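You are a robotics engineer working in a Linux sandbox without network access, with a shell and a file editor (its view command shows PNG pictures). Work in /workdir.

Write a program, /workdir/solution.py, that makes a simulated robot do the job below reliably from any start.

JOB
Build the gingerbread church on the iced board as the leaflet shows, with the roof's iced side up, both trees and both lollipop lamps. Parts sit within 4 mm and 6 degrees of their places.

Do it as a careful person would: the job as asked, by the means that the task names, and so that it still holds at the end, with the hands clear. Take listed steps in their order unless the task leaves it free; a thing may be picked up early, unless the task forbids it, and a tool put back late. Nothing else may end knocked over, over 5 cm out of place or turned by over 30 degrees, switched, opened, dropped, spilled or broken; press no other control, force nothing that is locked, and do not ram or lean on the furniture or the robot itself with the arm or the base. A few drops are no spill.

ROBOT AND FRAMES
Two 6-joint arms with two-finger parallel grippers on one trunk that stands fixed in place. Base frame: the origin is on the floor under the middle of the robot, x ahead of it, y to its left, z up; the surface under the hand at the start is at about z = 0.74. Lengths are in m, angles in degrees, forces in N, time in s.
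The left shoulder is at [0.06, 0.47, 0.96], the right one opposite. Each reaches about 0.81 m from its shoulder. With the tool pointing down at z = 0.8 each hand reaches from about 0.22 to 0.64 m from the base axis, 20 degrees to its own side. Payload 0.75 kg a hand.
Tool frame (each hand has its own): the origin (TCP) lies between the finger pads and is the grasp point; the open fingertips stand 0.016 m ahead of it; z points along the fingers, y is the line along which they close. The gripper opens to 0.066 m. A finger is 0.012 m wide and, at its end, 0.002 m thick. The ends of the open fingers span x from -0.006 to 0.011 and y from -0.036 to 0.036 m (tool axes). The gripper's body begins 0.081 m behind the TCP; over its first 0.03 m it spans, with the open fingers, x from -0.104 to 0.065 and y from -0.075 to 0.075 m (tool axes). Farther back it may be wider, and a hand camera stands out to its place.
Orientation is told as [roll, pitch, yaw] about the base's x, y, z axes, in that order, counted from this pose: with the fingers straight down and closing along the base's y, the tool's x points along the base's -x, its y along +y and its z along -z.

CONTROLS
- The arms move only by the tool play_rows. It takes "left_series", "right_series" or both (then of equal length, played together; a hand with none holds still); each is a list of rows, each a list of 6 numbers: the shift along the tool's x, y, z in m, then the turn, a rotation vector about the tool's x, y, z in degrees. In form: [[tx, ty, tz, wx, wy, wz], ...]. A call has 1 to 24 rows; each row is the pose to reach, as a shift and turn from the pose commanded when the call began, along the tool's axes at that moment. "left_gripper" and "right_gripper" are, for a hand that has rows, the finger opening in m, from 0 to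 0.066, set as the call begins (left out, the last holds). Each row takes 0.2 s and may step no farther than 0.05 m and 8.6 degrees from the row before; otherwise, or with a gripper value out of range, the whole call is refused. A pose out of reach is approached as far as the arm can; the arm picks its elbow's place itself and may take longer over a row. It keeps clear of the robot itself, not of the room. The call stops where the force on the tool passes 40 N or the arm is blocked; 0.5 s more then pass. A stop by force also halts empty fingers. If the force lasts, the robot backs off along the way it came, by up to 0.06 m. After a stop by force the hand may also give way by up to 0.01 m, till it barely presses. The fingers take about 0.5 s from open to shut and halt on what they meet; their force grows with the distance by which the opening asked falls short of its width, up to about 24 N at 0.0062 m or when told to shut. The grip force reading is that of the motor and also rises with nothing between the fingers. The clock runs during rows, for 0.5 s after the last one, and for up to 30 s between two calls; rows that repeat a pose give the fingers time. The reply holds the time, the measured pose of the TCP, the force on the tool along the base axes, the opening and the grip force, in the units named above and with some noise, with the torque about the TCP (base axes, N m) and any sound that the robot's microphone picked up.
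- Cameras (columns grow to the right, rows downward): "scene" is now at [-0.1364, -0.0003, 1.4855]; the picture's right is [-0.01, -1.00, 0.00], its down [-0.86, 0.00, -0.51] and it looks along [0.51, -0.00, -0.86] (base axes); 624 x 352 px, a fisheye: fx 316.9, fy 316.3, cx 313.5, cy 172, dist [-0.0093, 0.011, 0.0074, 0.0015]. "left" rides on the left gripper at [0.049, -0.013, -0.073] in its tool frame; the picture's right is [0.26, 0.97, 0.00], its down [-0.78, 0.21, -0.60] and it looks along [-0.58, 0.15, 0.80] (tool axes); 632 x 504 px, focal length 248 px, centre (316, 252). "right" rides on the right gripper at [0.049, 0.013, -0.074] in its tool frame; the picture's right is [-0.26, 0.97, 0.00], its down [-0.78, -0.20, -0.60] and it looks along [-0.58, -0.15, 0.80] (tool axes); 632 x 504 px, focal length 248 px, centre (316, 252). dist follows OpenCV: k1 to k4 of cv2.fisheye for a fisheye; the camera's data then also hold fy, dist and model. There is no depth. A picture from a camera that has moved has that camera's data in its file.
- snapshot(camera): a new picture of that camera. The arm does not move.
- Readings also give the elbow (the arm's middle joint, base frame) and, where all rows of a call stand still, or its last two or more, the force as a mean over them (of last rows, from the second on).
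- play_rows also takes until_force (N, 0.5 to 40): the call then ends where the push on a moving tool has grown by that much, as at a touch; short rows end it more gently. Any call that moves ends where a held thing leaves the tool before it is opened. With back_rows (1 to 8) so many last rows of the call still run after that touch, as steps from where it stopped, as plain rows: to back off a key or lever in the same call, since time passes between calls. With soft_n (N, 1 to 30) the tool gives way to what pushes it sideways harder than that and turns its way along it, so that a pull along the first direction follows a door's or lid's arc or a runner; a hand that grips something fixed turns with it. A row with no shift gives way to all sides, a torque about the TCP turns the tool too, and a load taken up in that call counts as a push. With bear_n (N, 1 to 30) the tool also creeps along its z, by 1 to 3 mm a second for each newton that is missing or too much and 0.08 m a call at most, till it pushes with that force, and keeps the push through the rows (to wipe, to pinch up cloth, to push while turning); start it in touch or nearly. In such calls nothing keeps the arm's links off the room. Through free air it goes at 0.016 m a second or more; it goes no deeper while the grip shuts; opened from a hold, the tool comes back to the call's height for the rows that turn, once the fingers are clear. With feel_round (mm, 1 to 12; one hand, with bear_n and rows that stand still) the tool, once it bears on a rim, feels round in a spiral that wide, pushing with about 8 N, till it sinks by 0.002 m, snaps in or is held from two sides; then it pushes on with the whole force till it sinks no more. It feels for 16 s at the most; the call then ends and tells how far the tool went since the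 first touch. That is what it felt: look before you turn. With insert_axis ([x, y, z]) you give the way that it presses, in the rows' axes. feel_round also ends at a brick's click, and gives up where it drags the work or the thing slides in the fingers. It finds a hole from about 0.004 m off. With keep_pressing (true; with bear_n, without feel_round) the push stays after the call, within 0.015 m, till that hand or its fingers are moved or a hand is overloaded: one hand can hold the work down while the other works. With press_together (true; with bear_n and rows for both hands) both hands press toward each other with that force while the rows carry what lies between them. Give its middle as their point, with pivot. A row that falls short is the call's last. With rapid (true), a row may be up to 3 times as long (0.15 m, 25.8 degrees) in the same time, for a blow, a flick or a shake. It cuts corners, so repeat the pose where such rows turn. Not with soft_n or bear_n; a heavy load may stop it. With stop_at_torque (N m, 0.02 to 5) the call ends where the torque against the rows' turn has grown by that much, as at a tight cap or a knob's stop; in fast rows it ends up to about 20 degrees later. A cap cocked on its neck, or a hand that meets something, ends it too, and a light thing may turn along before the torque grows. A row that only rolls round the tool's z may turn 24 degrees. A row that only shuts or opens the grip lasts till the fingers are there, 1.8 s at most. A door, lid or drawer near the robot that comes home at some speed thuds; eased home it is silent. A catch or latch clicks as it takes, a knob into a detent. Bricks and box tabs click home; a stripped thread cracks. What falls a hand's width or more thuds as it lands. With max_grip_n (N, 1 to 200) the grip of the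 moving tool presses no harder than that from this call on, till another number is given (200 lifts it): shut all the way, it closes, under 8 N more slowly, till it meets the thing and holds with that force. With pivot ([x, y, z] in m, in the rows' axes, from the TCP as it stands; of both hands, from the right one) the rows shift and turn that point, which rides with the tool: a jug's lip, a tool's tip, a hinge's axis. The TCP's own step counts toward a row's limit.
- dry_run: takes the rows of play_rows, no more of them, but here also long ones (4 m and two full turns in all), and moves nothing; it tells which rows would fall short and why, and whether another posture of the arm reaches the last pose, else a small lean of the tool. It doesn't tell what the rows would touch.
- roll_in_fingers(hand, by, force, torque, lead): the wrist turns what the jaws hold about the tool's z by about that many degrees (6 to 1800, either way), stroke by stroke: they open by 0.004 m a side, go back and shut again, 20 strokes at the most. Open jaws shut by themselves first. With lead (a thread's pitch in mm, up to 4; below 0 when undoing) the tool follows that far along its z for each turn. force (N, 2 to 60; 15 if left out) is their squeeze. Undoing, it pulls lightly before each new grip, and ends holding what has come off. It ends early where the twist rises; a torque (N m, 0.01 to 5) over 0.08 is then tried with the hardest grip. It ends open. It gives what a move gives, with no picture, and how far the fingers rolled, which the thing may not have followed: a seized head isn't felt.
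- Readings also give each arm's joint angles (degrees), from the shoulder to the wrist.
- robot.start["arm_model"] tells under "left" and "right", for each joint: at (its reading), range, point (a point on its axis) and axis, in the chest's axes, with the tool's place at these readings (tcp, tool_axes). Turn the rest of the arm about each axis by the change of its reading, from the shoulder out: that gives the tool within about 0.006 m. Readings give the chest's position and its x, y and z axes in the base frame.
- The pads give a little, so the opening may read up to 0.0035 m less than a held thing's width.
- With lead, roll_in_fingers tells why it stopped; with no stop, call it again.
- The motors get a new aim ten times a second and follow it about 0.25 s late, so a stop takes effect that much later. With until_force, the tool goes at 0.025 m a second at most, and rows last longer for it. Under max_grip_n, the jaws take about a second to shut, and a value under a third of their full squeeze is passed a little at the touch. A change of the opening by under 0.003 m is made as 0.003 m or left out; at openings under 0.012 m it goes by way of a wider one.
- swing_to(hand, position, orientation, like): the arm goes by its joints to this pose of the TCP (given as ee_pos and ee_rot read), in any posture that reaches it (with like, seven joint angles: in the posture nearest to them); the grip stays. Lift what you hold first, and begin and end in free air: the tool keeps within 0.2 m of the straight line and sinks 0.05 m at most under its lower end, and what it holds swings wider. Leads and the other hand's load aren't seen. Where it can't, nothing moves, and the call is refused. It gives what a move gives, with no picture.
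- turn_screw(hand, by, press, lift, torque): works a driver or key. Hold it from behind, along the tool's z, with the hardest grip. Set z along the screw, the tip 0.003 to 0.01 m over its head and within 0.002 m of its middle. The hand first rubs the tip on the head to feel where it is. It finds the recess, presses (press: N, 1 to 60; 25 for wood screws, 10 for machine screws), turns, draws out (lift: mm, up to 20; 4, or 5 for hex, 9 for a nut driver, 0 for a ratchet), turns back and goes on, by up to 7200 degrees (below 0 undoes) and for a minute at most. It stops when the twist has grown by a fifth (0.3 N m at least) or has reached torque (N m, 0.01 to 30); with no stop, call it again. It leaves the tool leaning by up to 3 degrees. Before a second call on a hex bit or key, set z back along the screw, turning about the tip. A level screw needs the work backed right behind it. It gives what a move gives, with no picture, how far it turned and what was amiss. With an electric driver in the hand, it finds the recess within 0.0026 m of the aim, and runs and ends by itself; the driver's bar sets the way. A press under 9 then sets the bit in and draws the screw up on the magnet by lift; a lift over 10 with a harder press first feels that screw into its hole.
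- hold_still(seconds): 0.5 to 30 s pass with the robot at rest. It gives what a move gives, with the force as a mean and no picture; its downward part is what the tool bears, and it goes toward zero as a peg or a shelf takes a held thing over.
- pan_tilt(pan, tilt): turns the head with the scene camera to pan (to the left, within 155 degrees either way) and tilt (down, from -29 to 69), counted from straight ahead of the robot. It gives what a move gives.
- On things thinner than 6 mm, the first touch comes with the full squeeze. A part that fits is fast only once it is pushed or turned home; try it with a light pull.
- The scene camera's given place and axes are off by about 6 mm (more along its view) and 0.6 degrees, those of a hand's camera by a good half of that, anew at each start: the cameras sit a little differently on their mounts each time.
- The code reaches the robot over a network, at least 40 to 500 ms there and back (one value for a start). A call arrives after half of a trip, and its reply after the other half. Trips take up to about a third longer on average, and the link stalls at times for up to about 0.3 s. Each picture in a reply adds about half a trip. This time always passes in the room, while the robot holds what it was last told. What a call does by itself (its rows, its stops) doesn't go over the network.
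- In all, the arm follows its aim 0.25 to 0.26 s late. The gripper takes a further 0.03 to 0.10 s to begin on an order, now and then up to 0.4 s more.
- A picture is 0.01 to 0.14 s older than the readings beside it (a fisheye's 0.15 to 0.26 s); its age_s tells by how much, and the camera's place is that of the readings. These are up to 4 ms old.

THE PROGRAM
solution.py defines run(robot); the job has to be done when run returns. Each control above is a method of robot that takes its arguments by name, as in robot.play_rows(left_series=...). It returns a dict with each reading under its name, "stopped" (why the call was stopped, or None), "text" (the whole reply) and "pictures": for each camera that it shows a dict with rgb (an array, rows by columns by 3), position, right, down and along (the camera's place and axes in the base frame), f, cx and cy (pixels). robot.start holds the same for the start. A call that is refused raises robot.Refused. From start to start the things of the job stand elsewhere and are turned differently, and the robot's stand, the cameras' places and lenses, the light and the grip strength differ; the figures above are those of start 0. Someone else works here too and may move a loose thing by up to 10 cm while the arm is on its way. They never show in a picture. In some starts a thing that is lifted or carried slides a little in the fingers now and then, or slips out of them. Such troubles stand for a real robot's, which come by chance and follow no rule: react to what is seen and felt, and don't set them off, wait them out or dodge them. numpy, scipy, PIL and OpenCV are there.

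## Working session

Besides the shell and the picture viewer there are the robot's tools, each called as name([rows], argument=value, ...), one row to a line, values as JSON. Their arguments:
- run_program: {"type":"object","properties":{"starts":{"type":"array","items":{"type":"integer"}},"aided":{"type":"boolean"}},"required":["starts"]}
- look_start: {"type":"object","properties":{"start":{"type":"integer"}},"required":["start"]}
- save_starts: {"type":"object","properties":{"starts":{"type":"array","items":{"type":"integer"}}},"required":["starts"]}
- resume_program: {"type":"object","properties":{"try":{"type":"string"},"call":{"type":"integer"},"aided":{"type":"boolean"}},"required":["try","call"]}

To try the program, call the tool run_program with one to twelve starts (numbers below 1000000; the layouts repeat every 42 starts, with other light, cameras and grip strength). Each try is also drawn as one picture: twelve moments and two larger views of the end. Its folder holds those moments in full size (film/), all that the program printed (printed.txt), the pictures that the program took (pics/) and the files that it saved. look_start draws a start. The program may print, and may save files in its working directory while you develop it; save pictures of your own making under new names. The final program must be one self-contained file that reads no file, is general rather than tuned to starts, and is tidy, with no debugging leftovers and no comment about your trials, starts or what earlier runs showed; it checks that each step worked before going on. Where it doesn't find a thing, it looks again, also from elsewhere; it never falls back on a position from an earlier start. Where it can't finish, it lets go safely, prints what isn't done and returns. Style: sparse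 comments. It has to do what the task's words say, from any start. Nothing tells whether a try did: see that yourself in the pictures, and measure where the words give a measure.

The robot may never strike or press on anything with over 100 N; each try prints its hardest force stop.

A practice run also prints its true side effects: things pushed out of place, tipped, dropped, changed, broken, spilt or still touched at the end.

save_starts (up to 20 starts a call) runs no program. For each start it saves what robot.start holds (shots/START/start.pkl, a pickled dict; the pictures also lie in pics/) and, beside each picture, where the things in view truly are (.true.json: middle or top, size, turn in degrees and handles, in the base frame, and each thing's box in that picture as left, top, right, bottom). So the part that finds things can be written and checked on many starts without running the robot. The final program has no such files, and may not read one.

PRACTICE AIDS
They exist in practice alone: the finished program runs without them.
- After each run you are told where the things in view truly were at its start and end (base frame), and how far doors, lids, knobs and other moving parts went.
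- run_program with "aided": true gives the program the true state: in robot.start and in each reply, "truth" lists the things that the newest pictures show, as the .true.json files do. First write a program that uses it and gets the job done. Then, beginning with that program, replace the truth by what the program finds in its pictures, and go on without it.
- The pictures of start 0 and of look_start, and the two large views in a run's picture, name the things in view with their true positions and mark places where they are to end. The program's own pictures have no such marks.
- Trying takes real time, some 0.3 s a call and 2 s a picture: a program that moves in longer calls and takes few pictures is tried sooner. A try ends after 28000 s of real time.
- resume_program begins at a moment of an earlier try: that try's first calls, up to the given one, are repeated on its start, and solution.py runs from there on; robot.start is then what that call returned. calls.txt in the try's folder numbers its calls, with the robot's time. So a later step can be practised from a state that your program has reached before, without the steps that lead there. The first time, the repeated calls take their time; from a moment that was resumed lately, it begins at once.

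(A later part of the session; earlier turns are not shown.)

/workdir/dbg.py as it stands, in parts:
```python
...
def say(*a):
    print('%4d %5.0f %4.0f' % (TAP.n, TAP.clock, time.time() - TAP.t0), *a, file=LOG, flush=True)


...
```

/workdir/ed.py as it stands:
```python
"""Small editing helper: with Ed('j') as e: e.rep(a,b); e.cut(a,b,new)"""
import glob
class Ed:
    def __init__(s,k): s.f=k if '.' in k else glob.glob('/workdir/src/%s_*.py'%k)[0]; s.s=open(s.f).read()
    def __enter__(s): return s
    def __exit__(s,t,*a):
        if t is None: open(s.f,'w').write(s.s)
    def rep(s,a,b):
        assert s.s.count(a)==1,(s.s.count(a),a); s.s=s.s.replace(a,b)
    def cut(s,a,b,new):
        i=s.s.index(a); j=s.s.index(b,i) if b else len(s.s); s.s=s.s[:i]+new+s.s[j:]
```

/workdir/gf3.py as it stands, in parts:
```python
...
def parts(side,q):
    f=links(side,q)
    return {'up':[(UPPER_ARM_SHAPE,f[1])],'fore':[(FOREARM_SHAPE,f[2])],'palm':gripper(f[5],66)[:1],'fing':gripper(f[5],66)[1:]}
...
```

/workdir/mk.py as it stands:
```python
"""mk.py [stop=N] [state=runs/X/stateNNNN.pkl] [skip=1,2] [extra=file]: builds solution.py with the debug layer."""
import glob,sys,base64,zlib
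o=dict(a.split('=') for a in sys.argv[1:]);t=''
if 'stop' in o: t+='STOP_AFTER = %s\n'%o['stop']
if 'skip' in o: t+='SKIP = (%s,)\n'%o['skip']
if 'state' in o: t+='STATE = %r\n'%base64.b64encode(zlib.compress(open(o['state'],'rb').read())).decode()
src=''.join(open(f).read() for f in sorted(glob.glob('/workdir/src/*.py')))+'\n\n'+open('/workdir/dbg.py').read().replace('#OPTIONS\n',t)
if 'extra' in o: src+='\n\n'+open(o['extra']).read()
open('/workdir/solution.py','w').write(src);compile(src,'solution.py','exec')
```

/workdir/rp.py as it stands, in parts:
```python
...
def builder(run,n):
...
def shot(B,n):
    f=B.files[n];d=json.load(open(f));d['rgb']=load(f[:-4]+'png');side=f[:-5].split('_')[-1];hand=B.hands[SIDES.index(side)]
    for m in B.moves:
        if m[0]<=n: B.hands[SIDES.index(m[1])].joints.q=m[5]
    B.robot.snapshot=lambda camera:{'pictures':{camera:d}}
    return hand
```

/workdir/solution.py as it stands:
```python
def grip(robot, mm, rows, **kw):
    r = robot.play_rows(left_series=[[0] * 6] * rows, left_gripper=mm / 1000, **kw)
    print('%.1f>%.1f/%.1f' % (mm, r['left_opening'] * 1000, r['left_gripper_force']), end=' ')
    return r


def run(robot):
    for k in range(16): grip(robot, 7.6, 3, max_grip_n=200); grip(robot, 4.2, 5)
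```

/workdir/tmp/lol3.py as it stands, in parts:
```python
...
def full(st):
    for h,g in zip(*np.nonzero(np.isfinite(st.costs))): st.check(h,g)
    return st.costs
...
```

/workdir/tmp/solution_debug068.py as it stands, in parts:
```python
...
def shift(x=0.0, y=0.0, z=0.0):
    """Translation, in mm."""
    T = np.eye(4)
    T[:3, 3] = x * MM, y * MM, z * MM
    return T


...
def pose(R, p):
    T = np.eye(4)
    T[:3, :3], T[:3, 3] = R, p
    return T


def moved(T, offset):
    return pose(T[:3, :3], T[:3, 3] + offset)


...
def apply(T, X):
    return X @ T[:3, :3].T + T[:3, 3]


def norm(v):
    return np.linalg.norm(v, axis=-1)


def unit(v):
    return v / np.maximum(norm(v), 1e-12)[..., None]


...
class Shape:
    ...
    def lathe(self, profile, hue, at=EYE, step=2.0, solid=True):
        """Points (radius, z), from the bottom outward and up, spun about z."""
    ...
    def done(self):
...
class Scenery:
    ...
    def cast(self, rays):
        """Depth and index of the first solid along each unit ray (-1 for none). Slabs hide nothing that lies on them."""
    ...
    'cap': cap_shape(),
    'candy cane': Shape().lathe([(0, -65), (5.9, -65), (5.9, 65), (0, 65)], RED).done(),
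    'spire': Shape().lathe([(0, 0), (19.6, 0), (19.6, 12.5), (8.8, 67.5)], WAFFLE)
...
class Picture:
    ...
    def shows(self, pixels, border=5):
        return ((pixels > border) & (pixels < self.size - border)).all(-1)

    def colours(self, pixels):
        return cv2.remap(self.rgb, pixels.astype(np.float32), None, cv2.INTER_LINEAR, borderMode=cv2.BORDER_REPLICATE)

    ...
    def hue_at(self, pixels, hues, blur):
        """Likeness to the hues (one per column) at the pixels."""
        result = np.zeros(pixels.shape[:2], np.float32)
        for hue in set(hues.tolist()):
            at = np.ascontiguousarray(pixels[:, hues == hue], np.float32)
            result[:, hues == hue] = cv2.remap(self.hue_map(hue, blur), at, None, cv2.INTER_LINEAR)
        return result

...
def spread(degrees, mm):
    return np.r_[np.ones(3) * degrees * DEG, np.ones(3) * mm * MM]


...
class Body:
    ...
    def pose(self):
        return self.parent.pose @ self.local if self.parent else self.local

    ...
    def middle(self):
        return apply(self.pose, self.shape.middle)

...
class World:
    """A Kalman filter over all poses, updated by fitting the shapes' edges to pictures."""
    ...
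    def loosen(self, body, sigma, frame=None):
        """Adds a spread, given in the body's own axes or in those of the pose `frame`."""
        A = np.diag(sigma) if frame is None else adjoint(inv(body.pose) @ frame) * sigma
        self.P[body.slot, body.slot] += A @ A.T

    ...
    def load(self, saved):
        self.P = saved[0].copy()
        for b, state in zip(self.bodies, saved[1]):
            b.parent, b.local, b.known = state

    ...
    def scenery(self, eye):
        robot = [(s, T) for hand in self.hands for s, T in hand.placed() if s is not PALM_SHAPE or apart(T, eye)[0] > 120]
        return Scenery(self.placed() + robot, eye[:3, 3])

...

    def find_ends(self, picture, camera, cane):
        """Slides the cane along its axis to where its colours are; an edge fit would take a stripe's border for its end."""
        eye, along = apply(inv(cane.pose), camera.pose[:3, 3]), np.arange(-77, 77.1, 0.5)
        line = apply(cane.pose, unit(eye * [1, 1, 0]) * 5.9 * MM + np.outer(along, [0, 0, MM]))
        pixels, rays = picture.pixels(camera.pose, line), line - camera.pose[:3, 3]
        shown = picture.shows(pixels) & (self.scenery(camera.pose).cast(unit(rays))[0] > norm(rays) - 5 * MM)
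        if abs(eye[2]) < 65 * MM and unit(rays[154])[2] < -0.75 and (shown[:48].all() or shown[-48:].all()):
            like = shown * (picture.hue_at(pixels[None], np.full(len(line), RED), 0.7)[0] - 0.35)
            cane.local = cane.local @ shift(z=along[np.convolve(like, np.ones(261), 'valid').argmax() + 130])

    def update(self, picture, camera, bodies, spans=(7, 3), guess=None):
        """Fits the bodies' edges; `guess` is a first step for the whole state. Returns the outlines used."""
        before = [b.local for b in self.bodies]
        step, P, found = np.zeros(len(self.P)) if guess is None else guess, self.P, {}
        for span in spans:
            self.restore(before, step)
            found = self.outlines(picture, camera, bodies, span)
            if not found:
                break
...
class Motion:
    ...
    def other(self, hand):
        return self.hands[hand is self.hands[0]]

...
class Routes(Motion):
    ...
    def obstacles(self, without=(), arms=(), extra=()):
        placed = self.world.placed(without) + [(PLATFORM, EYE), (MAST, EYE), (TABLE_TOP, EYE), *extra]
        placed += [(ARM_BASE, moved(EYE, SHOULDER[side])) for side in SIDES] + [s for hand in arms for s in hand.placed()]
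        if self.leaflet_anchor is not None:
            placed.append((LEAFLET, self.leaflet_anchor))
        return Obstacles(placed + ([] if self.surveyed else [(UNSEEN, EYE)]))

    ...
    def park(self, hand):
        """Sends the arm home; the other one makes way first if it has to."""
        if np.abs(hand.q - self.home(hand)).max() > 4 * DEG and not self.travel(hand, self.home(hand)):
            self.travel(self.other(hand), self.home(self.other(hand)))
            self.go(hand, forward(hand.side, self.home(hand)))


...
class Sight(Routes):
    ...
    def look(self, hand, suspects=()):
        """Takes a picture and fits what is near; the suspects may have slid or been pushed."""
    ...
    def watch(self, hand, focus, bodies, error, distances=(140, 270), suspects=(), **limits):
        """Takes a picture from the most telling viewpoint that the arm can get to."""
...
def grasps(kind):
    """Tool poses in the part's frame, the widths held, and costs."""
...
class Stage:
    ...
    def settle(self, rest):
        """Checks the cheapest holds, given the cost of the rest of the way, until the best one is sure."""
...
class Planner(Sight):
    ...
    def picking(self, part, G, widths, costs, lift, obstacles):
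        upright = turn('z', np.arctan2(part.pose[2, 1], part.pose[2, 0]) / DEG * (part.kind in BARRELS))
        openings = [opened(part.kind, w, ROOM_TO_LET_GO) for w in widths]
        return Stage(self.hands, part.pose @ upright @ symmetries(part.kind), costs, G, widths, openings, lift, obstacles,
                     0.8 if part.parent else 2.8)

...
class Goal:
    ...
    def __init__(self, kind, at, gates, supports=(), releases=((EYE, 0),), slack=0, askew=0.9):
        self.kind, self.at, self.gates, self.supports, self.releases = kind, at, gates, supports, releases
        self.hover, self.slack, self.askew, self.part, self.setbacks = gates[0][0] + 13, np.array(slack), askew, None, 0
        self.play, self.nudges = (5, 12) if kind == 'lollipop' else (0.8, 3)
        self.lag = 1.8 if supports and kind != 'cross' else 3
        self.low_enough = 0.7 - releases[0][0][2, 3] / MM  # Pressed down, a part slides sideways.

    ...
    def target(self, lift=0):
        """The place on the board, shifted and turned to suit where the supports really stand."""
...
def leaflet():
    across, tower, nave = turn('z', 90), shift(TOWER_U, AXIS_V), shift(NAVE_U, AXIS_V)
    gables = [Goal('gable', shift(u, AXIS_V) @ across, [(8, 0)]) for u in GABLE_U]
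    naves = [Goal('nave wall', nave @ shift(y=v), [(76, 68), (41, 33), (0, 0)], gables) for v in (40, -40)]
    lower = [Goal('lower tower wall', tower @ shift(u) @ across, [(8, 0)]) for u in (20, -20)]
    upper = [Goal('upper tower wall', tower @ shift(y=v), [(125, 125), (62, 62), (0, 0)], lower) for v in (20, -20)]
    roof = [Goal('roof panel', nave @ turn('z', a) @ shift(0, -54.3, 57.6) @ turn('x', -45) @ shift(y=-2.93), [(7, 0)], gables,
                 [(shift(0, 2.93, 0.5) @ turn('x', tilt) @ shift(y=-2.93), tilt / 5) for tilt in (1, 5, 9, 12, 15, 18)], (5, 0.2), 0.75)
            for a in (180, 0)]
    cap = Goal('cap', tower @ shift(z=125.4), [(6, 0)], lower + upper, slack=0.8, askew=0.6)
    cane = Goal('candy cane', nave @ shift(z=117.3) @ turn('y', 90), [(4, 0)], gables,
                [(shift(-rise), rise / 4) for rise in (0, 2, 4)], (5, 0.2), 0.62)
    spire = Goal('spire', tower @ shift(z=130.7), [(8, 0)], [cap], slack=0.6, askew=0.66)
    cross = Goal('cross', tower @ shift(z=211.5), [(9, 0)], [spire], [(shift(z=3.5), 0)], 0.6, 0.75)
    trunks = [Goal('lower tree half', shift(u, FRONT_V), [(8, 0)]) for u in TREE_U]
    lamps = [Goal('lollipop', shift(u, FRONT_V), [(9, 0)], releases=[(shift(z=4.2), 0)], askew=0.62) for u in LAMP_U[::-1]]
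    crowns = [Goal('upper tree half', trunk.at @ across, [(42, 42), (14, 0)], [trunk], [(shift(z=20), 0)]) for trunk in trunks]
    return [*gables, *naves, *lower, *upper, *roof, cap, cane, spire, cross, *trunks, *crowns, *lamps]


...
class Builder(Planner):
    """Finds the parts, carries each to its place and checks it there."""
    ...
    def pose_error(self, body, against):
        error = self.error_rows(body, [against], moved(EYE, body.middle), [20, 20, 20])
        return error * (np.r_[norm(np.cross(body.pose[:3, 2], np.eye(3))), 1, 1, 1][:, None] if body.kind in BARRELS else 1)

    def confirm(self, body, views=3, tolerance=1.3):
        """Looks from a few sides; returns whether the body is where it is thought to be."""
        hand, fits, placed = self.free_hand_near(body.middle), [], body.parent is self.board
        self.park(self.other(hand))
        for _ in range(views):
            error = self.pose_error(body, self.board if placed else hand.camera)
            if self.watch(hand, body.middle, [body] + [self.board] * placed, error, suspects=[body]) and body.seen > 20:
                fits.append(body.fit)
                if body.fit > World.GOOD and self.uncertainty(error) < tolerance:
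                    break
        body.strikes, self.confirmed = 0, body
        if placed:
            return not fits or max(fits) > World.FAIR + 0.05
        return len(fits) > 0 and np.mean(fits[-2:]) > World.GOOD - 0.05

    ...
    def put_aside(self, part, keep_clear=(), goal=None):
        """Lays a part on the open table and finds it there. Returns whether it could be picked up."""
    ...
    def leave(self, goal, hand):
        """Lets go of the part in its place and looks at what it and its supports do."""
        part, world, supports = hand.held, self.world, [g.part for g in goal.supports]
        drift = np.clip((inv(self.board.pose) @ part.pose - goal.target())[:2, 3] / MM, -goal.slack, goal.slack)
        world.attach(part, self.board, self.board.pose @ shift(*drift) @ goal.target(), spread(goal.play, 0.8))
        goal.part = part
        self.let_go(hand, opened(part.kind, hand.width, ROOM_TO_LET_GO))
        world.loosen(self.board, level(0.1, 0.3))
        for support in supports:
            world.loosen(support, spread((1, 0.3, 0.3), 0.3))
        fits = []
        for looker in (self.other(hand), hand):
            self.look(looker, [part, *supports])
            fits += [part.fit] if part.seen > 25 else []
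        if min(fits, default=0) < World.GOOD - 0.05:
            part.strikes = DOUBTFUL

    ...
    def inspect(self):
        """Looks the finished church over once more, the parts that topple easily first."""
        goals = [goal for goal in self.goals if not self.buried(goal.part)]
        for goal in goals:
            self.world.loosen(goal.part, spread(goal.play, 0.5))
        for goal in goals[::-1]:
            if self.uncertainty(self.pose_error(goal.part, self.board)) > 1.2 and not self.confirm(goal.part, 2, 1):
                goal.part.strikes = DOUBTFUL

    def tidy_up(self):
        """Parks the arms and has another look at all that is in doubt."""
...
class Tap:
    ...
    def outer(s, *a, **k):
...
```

View /workdir/tmp/a.png

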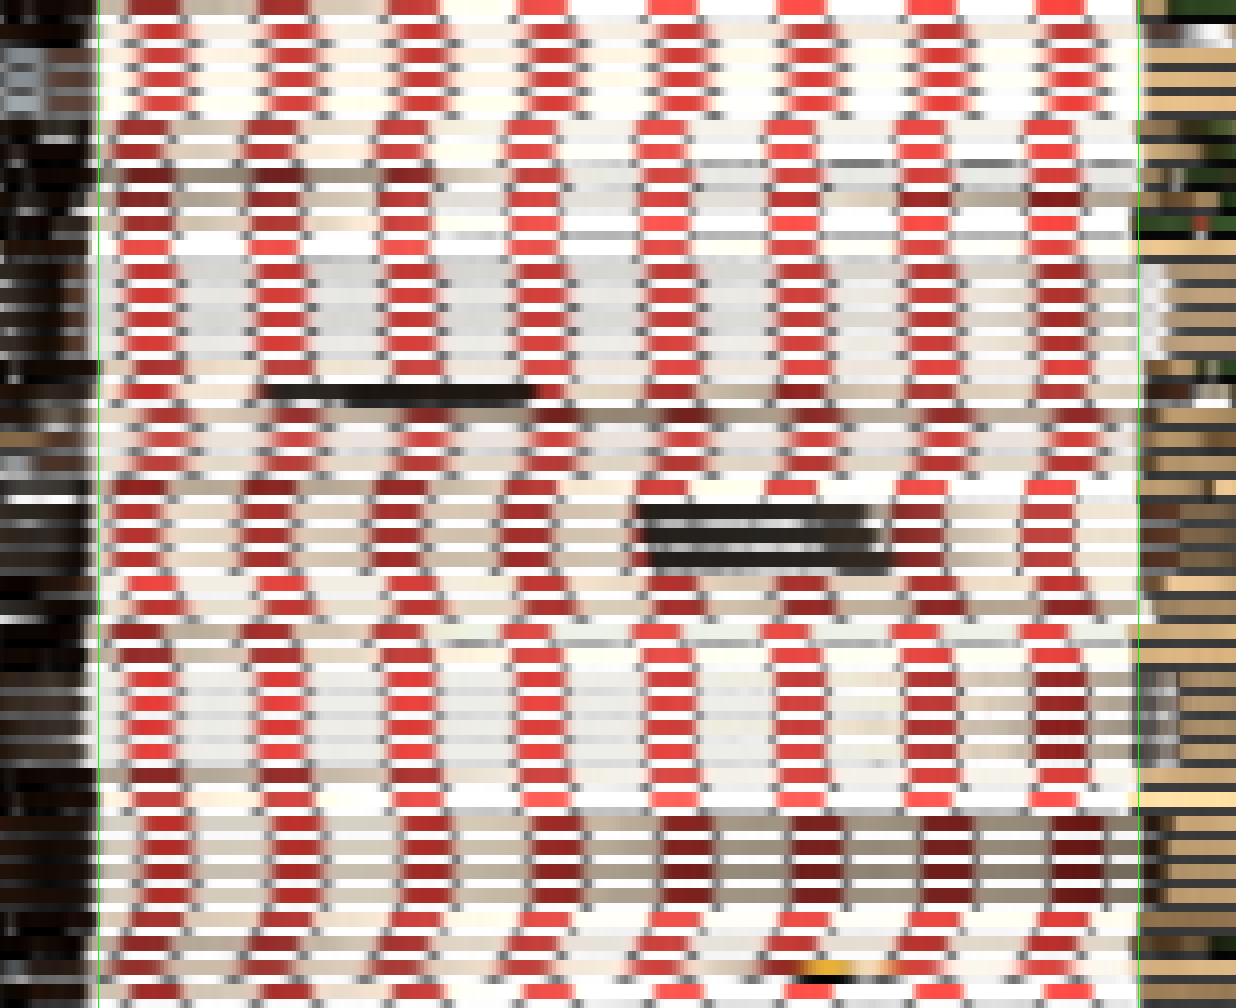

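```bash
cd /workdir && export PYTHONPATH=.:$PYTHONPATH; cat > tmp/cane5.py <<'EOF'
from dev import *
D=pickle.load(open('tmp/cane3_068.pkl','rb'))+pickle.load(open('tmp/cane3_064.pkl','rb'))
along=np.arange(-77,77.1,0.5)
for thr in (0.25,0.35,0.5):
    rows=[]
    for d in D:
        sh=d['shown']
        if not(sh[:48].all() and sh[-48:].all()): continue
        like=d['like']-thr
        e=[53.5+0.5*np.cumsum(x[-48:]).argmax() for x in (like[::-1],like)]
        rows.append((e[0]+e[1],(e[1]-e[0])/2,d['eye'][2]/MM,d['steep'],d['true']))
    R=np.array(rows)
    ok=(abs(R[:,2])<65)&(R[:,3]<-0.75)
    print(thr,'lengths',np.sort(R[ok,0]),np.sort(R[~ok,0]))
    m=np.median(R[ok,0])
    for nm,s in (('ok',ok),('obl',~ok)):
        a=s&(abs(R[:,0]-m)<=1.6); print(nm,m,a.sum(),s.sum(),R[a,1].mean(),R[a,1].std(),np.abs(R[a,1]).max())
EOF
python3 tmp/cane5.py; python3 tmp/e1.py; cat > tmp/hem.py <<'EOF'
import sys
from rp import *
cases=[('061_start52',902),('061_start80',828),('061_start81',830),('061_start89',1040),('062_start104',824),('062_start96',904),('064_start149',880),('066_start192',912),('066_start201',961),('066_start202',873),('061_start80',1003)]
for r,n in cases:
    cp=max(int(f[-8:-4]) for f in glob.glob(f'runs/{r}/state*.pkl') if int(f[-8:-4])<n)
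    try: B=builder(r,cp)
    except Exception as e: print(r,'ERR',e); continue
    for p in B.parts[-2:]:
        if p.parent: continue
        t=time.time();G,w,c=grasps('lollipop',True)
        st=B.picking(p,G,w,c,40,B.obstacles([p]));b=st.settle(0)
        print(r,cp,len(G),'none' if not b else 'w %.1f slant %.0f cost %.1f base %.1f reach %.1f'%(w[b[1]],np.degrees(np.arcsin(G[b[1]][2,1])),st.costs[b],c[b[1]],(inv(G[b[1]])@[0,0,0.058,1])[2]/MM),'%.1fs'%(time.time()-t),flush=True)
EOF
timeout 250 python3 tmp/hem.py
```

```text
0.25 lengths [130.  131.5 131.5 131.5 131.5 131.5 132.  132.5 133.  133.  133.  133.5 133.5 134.  134.5 134.5 135.  136.5 137.5 138.  138.  140.  142.  143.  143.5 144.  144.  144.  144.  144.  146.  146.  147.
 147.  147.  149.  150.  150.  154.  154.  154.  154. ] [136.5 139.5 139.5 139.5 140.  140.5 143.  143.  143.  143.  143.5 144.  144.  144.  144.  144.  144.5 144.5 145.  145.  145.5 147.5 147.5 148.5 154. ]
ok 139.0 4 42 -1.6875 2.35435102522967 3.5
obl 139.0 5 25 -2.0 0.7416198487095663 3.0
0.35 lengths [129.  130.5 130.5 131.  131.  131.  131.  131.5 131.5 131.5 132.  132.  132.  132.5 132.5 132.5 133.  133.5 133.5 134.  136.  136.  136.  136.5 137.  137.5 138.5 138.5 138.5 139.  139.  141.5 141.5
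 142.5 142.5 142.5 143.5 143.5 143.5 143.5 144.  144.5] [130.5 133.  133.5 134.  134.  135.5 136.  142.5 142.5 142.5 142.5 143.  143.5 143.5 143.5 144.  144.  144.  144.  144.  144.  145.  145.  145.5 148. ]
ok 136.0 6 42 -0.8333333333333334 2.343726851737539 3.5
obl 136.0 2 25 -2.375 0.125 2.5
0.5 lengths [129.  130.  130.  130.5 130.5 130.5 130.5 130.5 130.5 131.  131.  131.  131.  131.  131.  131.  131.  131.5 131.5 131.5 131.5 131.5 131.5 131.5 131.5 131.5 132.  132.  133.  135.5 135.5 135.5 136.
 136.5 137.  137.  137.5 138.5 140.5 142.5 143.  143. ] [128.  128.  131.  131.5 131.5 131.5 132.  133.5 134.  138.5 138.5 138.5 138.5 139.5 140.  140.5 141.  142.  142.5 142.5 142.5 143.  143.5 143.5 143.5]
ok 131.5 28 42 -0.4017857142857143 0.6025958937998913 2.0
obl 131.5 5 25 -0.65 0.1224744871391589 0.75
061_start52 887 396 w 17.8 slant 0 cost 6.9 base 1.5 reach 12.5 1.9s
061_start52 887 396 w 21.0 slant -45 cost 7.1 base 5.2 reach 12.5 1.0s
061_start80 817 396 w 21.0 slant 45 cost 7.6 base 5.2 reach 12.5 1.4s
061_start80 817 396 w 17.8 slant 0 cost 20.2 base 1.2 reach 10.0 0.7s
061_start81 820 396 w 21.0 slant 45 cost 6.0 base 5.3 reach 12.5 0.7s
061_start81 820 396 w 17.8 slant 0 cost 1.8 base 1.4 reach 12.5 0.3s
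061_start89 1030 396 w 21.0 slant -25 cost 27.4 base 6.6 reach 12.5 0.5s
061_start89 1030 396 w 17.8 slant 0 cost 0.0 base 0.0 reach 1.0 0.1s
062_start104 814 396 w 17.8 slant 0 cost 1.1 base 1.0 reach 10.0 0.5s
062_start104 814 396 w 21.0 slant -45 cost 6.3 base 5.2 reach 12.5 1.2s
062_start96 893 396 w 21.0 slant 45 cost 6.8 base 5.3 reach 12.5 0.8s
062_start96 893 396 w 17.8 slant 0 cost 2.6 base 1.3 reach 12.5 0.3s
064_start149 869 396 w 21.0 slant -45 cost 6.9 base 5.0 reach 10.0 1.0s
066_start192 902 396 w 17.8 slant 0 cost 1.7 base 1.3 reach 12.5 0.5s
066_start192 902 396 w 21.0 slant 45 cost 6.0 base 5.3 reach 12.5 0.8s
066_start201 951 396 w 21.0 slant 45 cost 6.7 base 5.3 reach 12.5 1.4s
066_start202 855 396 w 17.8 slant 0 cost 1.4 base 1.2 reach 12.5 0.3s
066_start202 855 396 w 21.0 slant 45 cost 7.4 base 5.3 reach 12.5 0.9s
061_start80 993 396 w 21.0 slant -45 cost 5.9 base 5.2 reach 12.5 1.2s
```

```bash
cd /workdir && export PYTHONPATH=.:$PYTHONPATH; cat > tmp/cane5.py <<'EOF'
from dev import *
D=pickle.load(open('tmp/cane3_068.pkl','rb'))+pickle.load(open('tmp/cane3_064.pkl','rb'))
for thr,k in itertools.product((0.4,0.5,0.6),(0,1,2)):
    rows=[]
    for d in D:
        sh=d['shown']
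        if not(sh[:48].all() and sh[-48:].all()): continue
        e=[]
        for s in (-1,1):
            like,red=d['like'][::s][-48:],d['cols'][::s][-48:,0]
            x=like*np.minimum(red/np.median(red[:12]),1)**k-thr
            e.append(53.5+0.5*np.cumsum(x).argmax())
        rows.append((e[0]+e[1],(e[1]-e[0])/2,d['eye'][2]/MM,d['steep'],d['true']))
    R=np.array(rows)
    ok=(abs(R[:,2])<65)&(R[:,3]<-0.75)
    m=np.median(R[ok,0]);print(thr,k,m,end=' ')
    for nm,s in (('ok',ok),('obl',~ok)):
        a=s&(abs(R[:,0]-m)<=2.1); print(nm,'%d/%d %.2f %.2f %.2f'%(a.sum(),s.sum(),R[a,1].mean(),R[a,1].std(),np.abs(R[a,1]).max()),end=' | ')
    print()
    if (thr,k)==(0.5,1): print(np.sort(R[ok,0]),np.sort(R[~ok,0]))
EOF
python3 tmp/cane5.py
```

```text
0.4 0 135.25 ok 6/42 -0.12 2.01 3.50 | obl 1/25 -2.25 0.00 2.25 | 
0.4 1 131.0 ok 31/42 -0.22 0.56 1.25 | obl 18/25 -0.44 0.71 1.50 | 
0.4 2 130.5 ok 37/42 -0.23 0.58 1.25 | obl 25/25 -0.27 0.64 1.50 | 
0.5 0 131.5 ok 28/42 -0.40 0.60 2.00 | obl 6/25 -0.67 0.12 0.75 | 
0.5 1 130.5 ok 36/42 -0.32 0.61 1.50 | obl 23/25 -0.38 0.50 1.50 | 
[128.  128.5 129.5 129.5 129.5 130.  130.  130.  130.  130.  130.  130.  130.  130.  130.  130.5 130.5 130.5 130.5 130.5 130.5 130.5 130.5 130.5 130.5 130.5 130.5 131.  131.  131.  131.  131.  131.
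 131.  131.  131.  132.  135.  135.  135.5 135.5 142.5] [128.  128.  129.5 129.5 129.5 130.  130.5 130.5 130.5 130.5 130.5 130.5 130.5 131.  131.  131.  131.  131.  131.  131.5 131.5 131.5 132.  132.5 132.5]
0.5 2 130.0 ok 37/42 -0.19 0.65 1.50 | obl 24/25 -0.15 0.61 1.50 | 
0.6 0 131.0 ok 32/42 -0.48 0.64 1.75 | obl 13/25 -0.52 0.36 1.00 | 
0.6 1 130.0 ok 37/42 -0.27 0.61 1.50 | obl 20/25 -0.36 0.49 1.50 | 
0.6 2 130.0 ok 34/42 -0.26 0.59 1.25 | obl 18/25 -0.22 0.35 0.75 | 
```

```bash
cd /workdir && export PYTHONPATH=.:$PYTHONPATH; cat > tmp/e2.py <<'EOF'
from ed import Ed
with Ed('b') as e:
    e.rep("lathe([(0, -65), (5.9, -65), (5.9, 65), (0, 65)], RED).done(),","lathe([(5.9, -65), (5.9, 65)], RED).done(),  # No end edges: stripes would be taken for them.")
with Ed('e') as e:
    e.cut("    def find_ends(","    def update(",'''    def find_ends(self, picture, camera, cane):
        """Places the cane along its axis, if its colours show from above and are as long as it is."""
        eye, outward = apply(inv(cane.pose), camera.pose[:3, 3]), np.arange(45, 85, 0.5)
        line = apply(cane.pose, unit(eye * [1, 1, 0]) * 5.9 * MM + np.outer(np.r_[outward, -outward], [0, 0, MM]))
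        pixels, rays = picture.pixels(camera.pose, line).reshape(2, -1, 2), line - camera.pose[:3, 3]
        shown = picture.shows(pixels) & (self.scenery(camera.pose).cast(unit(rays))[0] > norm(rays) - 5 * MM).reshape(2, -1)
        red = picture.colours(pixels)[..., 0] + 1
        bright = np.minimum(red / np.median(red[:, :20], axis=1, keepdims=True), 1)
        ends = outward[np.cumsum(picture.hue_at(pixels, np.full(len(outward), RED), 0.7) * bright ** 2 - 0.5, axis=1).argmax(1)]
        plain = abs(eye[2]) < 85 * MM and unit(rays[0])[2] < -0.6 and shown[np.abs(outward - ends[:, None]) < 4].all()
        if plain and abs(ends.sum() - 130) < 2.2:
            cane.local, k = cane.local @ shift(z=(ends[0] - ends[1]) / 2), cane.slot.stop - 1
            self.P[k], self.P[:, k] = 0, 0
            self.P[k, k] = (0.5 * MM) ** 2

''')
with Ed('i') as e:
    e.rep("""        self.play, self.nudges = (5, 12) if kind == 'lollipop' else (0.8, 3)
""","""        self.play, self.nudges = (5, 12) if kind == 'lollipop' else (0.8, 3)
        self.slide = np.array([0.8, 0.8, 3 if kind == 'candy cane' else 0.8])
""")
    e.rep("(5, 0.2), 0.62)","(5, 0.2), 0.58)")
with Ed('j') as e:
    e.rep("""        self.park(self.other(hand))
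        for _ in range(views):
            error = self.pose_error(body, self.board if placed else hand.camera)
            if self.watch(hand, body.middle, [body] + [self.board] * placed, error, suspects=[body]) and body.seen > 20:
""","""        on_ridge = placed and body.kind == 'candy cane'
        self.park(self.other(hand))
        for _ in range(5 if on_ridge else views):
            error = self.pose_error(body, self.board if placed else hand.camera)
            picture = self.watch(hand, body.middle, [body] + [self.board] * placed, error, suspects=[body],
                                 elevations=(65, 88) if on_ridge else (8, 70))
            if picture and body.seen > 20:
""")
    e.rep("goal.target(), spread(goal.play, 0.8))","goal.target(), spread(goal.play, goal.slide))")
    e.rep("        if min(fits, default=0) < World.GOOD - 0.05:","        if min(fits, default=0) < World.GOOD - 0.05 or part.kind == 'candy cane':")
    e.rep("spread(goal.play, 0.5))","spread(goal.play, 0.6 * goal.slide))")
EOF
python3 tmp/e2.py; cat > tmp/cane6.py <<'EOF'
from rp import *
D=pickle.load(open('tmp/cane3_068.pkl','rb'))+pickle.load(open('tmp/cane3_064.pkl','rb'))
seen=set();res=[]
for d in D:
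    key=(d['run'],round(d['eye'][2]/0.01))
    if key in seen or not(d['shown'][20:48].all() and d['shown'][-48:-20].all()): continue
    seen.add(key);run,n,true=d['run'],d['n'],d['true']
    cps=sorted(int(f[-8:-4]) for f in glob.glob(f'runs/{run}/state*.pkl'));cp=min([c for c in cps if c>n] or [cps[-1]])
    out=[]
    for off in (0,-6,13):
        B=builder(run,cp);g=B.goals[11];p=g.part
        p.local=moved(p.local,[(g.at[0,3]+(true+off)*MM)-p.local[0,3],0,0]);B.world.loosen(p,spread(0.5,(0.5,0.5,3)))
        h=shot(B,n);h.opening=21 if any(l.startswith('%4d'%n) and (' placed 11' in l or 'straighten candy' in l) for l in open(f'runs/{run}/log.txt')) else 66
        B.look(h,[p]);k=p.slot.stop-1
        e=(p.local[0,3]-g.at[0,3])/MM-true;ok=B.world.P[k,k]<1e-6
        out.append('%5.1f%s(%.2f)'%(e,'*' if ok else ' ',p.fit))
        if ok: res.append(e)
    print(run,n,true,*out,flush=True)
print(len(res),np.mean(res),np.std(res),np.abs(res).max())
EOF
timeout 200 python3 tmp/cane6.py
```

```text
068_start213 574 -0.5  -0.2*(0.72)  -0.5*(0.72)  -0.1*(0.68)
068_start213 623 -0.5  -0.1 (0.61)  -6.2 (0.59)  12.9 (0.57)
068_start213 882 -0.5   0.3*(0.66)   0.1*(0.64)   0.5*(0.63)
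068_start213 884 -0.5   0.5*(0.56)   0.4*(0.56)   0.4*(0.54)
068_start216 619 2.0  -0.5*(0.68)  -0.3*(0.68)  13.3 (0.63)
068_start218 655 0.8  -0.4*(0.65)  -0.3*(0.63)  -0.4*(0.61)
068_start221 565 0.5   0.4*(0.62)   0.2*(0.58)  12.7 (0.58)
068_start223 742 -0.8   0.7*(0.61)   0.7*(0.58)   0.7*(0.57)
068_start223 1009 -0.8  -0.3*(0.61)  -0.1*(0.60)  -0.0*(0.57)
068_start231 614 -1.1   0.4*(0.67)   0.1*(0.66)   0.4*(0.61)
068_start231 1012 -1.1  -0.2 (0.70)  -0.1*(0.69)  12.3 (0.66)
068_start238 601 3.0  -1.1*(0.72)  -1.1*(0.70)  12.6 (0.65)
068_start245 551 1.5  -0.8 (0.59)  -6.6 (0.58)  12.8 (0.56)
068_start245 601 1.5  -0.8*(0.70)  -0.7*(0.69)  -0.7*(0.65)
068_start245 603 1.5  -0.7*(0.65)  -0.9*(0.67)  -0.5*(0.62)
068_start245 619 1.5  -0.7*(0.67)  -0.9*(0.66)  -0.7*(0.64)
068_start250 683 1.5   0.3*(0.71)   0.2*(0.69)   0.3*(0.68)
068_start250 963 1.5   0.7*(0.61)   0.7*(0.61)   0.6*(0.56)
068_start251 1024 5.9   0.1 (0.61)  -5.9 (0.60)  13.1 (0.56)
064_start142 589 0.5   0.6*(0.68)   0.5*(0.66)   0.4*(0.65)
064_start142 945 0.5   0.3*(0.70)   0.1*(0.68)  -0.7*(0.65)
064_start143 566 1.6  -0.5*(0.59)  -0.6*(0.59)  -0.5*(0.56)
064_start143 601 1.6  -0.5*(0.58)  -0.3*(0.57)  -0.7*(0.56)
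064_start149 520 3.2  -0.3*(0.61)  -0.3*(0.62)  -0.4*(0.58)
064_start149 543 3.2  -0.2 (0.64)  -5.9 (0.64)  -0.7*(0.65)
064_start149 586 3.2  -0.6*(0.59)  -0.9*(0.58)  -0.9*(0.56)
064_start149 603 3.2  -0.5*(0.61)  -0.5*(0.61)  -0.3*(0.56)
064_start156 604 -0.9  -0.6*(0.68)  -0.3*(0.66)  -0.4*(0.66)
064_start156 918 -0.9  -0.1*(0.68)  -0.2*(0.68)  -0.1*(0.63)
064_start156 931 -0.9  -0.1*(0.65)  -0.0*(0.64)  -0.1*(0.61)
064_start167 749 -1.1   1.4*(0.66)   1.0*(0.66)   1.0*(0.62)
064_start52 598 2.1  -1.2*(0.67)  -1.3*(0.67)  12.8 (0.61)
064_start52 668 2.1   0.1 (0.63)  -5.8 (0.62)  13.1 (0.59)
064_start85 567 2.1  -0.7*(0.71)  -1.2*(0.69)  12.7 (0.65)
064_start85 589 2.1  -1.1*(0.61)  -1.2*(0.63)  -1.0*(0.62)
064_start90 629 0.4   0.3*(0.72)   0.1*(0.70)   0.4*(0.66)
064_start92 562 2.2  -0.2*(0.72)  -0.4*(0.73)   0.1*(0.64)
064_start92 878 2.2   0.2*(0.65)   0.3*(0.63)   0.4*(0.58)
066_start172 572 -0.5  -0.3*(0.67)  -0.3*(0.67)  -0.5*(0.64)
066_start183 546 -1.1  -0.4*(0.62)  -0.2*(0.60)  13.3 (0.62)
066_start190 502 1.0  -0.0*(0.74)  -0.0*(0.72)  -0.1*(0.66)
066_start190 573 1.0   1.3*(0.62)   1.2*(0.61)   1.2*(0.57)
066_start190 925 1.0  -0.3 (0.69)  -6.7 (0.66)  11.4 (0.66)
066_start192 654 0.3  -0.1*(0.62)  -0.1*(0.61)  -0.3*(0.60)
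066_start192 655 0.3  -0.1*(0.66)   0.2*(0.64)   0.3*(0.62)
066_start192 946 0.3  -0.1*(0.67)  -0.2*(0.65)  -0.2*(0.63)
066_start192 948 0.3   0.1*(0.68)   0.0*(0.68)  -0.2*(0.62)
066_start193 600 3.7  -1.1*(0.66)  -1.1*(0.64)  -1.0*(0.61)
066_start193 670 3.7  -0.5 (0.64)  -6.3 (0.62)  12.4 (0.60)
066_start197 563 3.8  -0.5*(0.67)  -0.6*(0.67)  -0.4*(0.64)
122 -0.16204043090458517 0.5728091847115131 1.3661639158886079
```

```bash
cd /workdir && cat > tmp/x_lamps.py <<'EOF'
def clear_site(s):
    for p in s.parts[-2:]:
        if p.known and p.middle[1] < 0.42 and abs(p.middle[0] - s.leaflet_anchor[0, 3] + 0.17) < 0.12:
            G, w, c = grasps('lollipop', True)
            st = s.picking(p, G, w, c, 40, s.obstacles([p]))
            b = st.settle(0)
            say('lamp', p.middle, b and (w[b[1]], st.costs[b]))
            if b and w[b[1]] != 17.8:
                try:
                    s.put_aside(p)
                except Failed:
                    s.tidy_up()
    raise SystemExit


Builder.draw_board_near = clear_site
EOF
python3 mk.py extra=tmp/x_lamps.py
```

```text
(no output)
```

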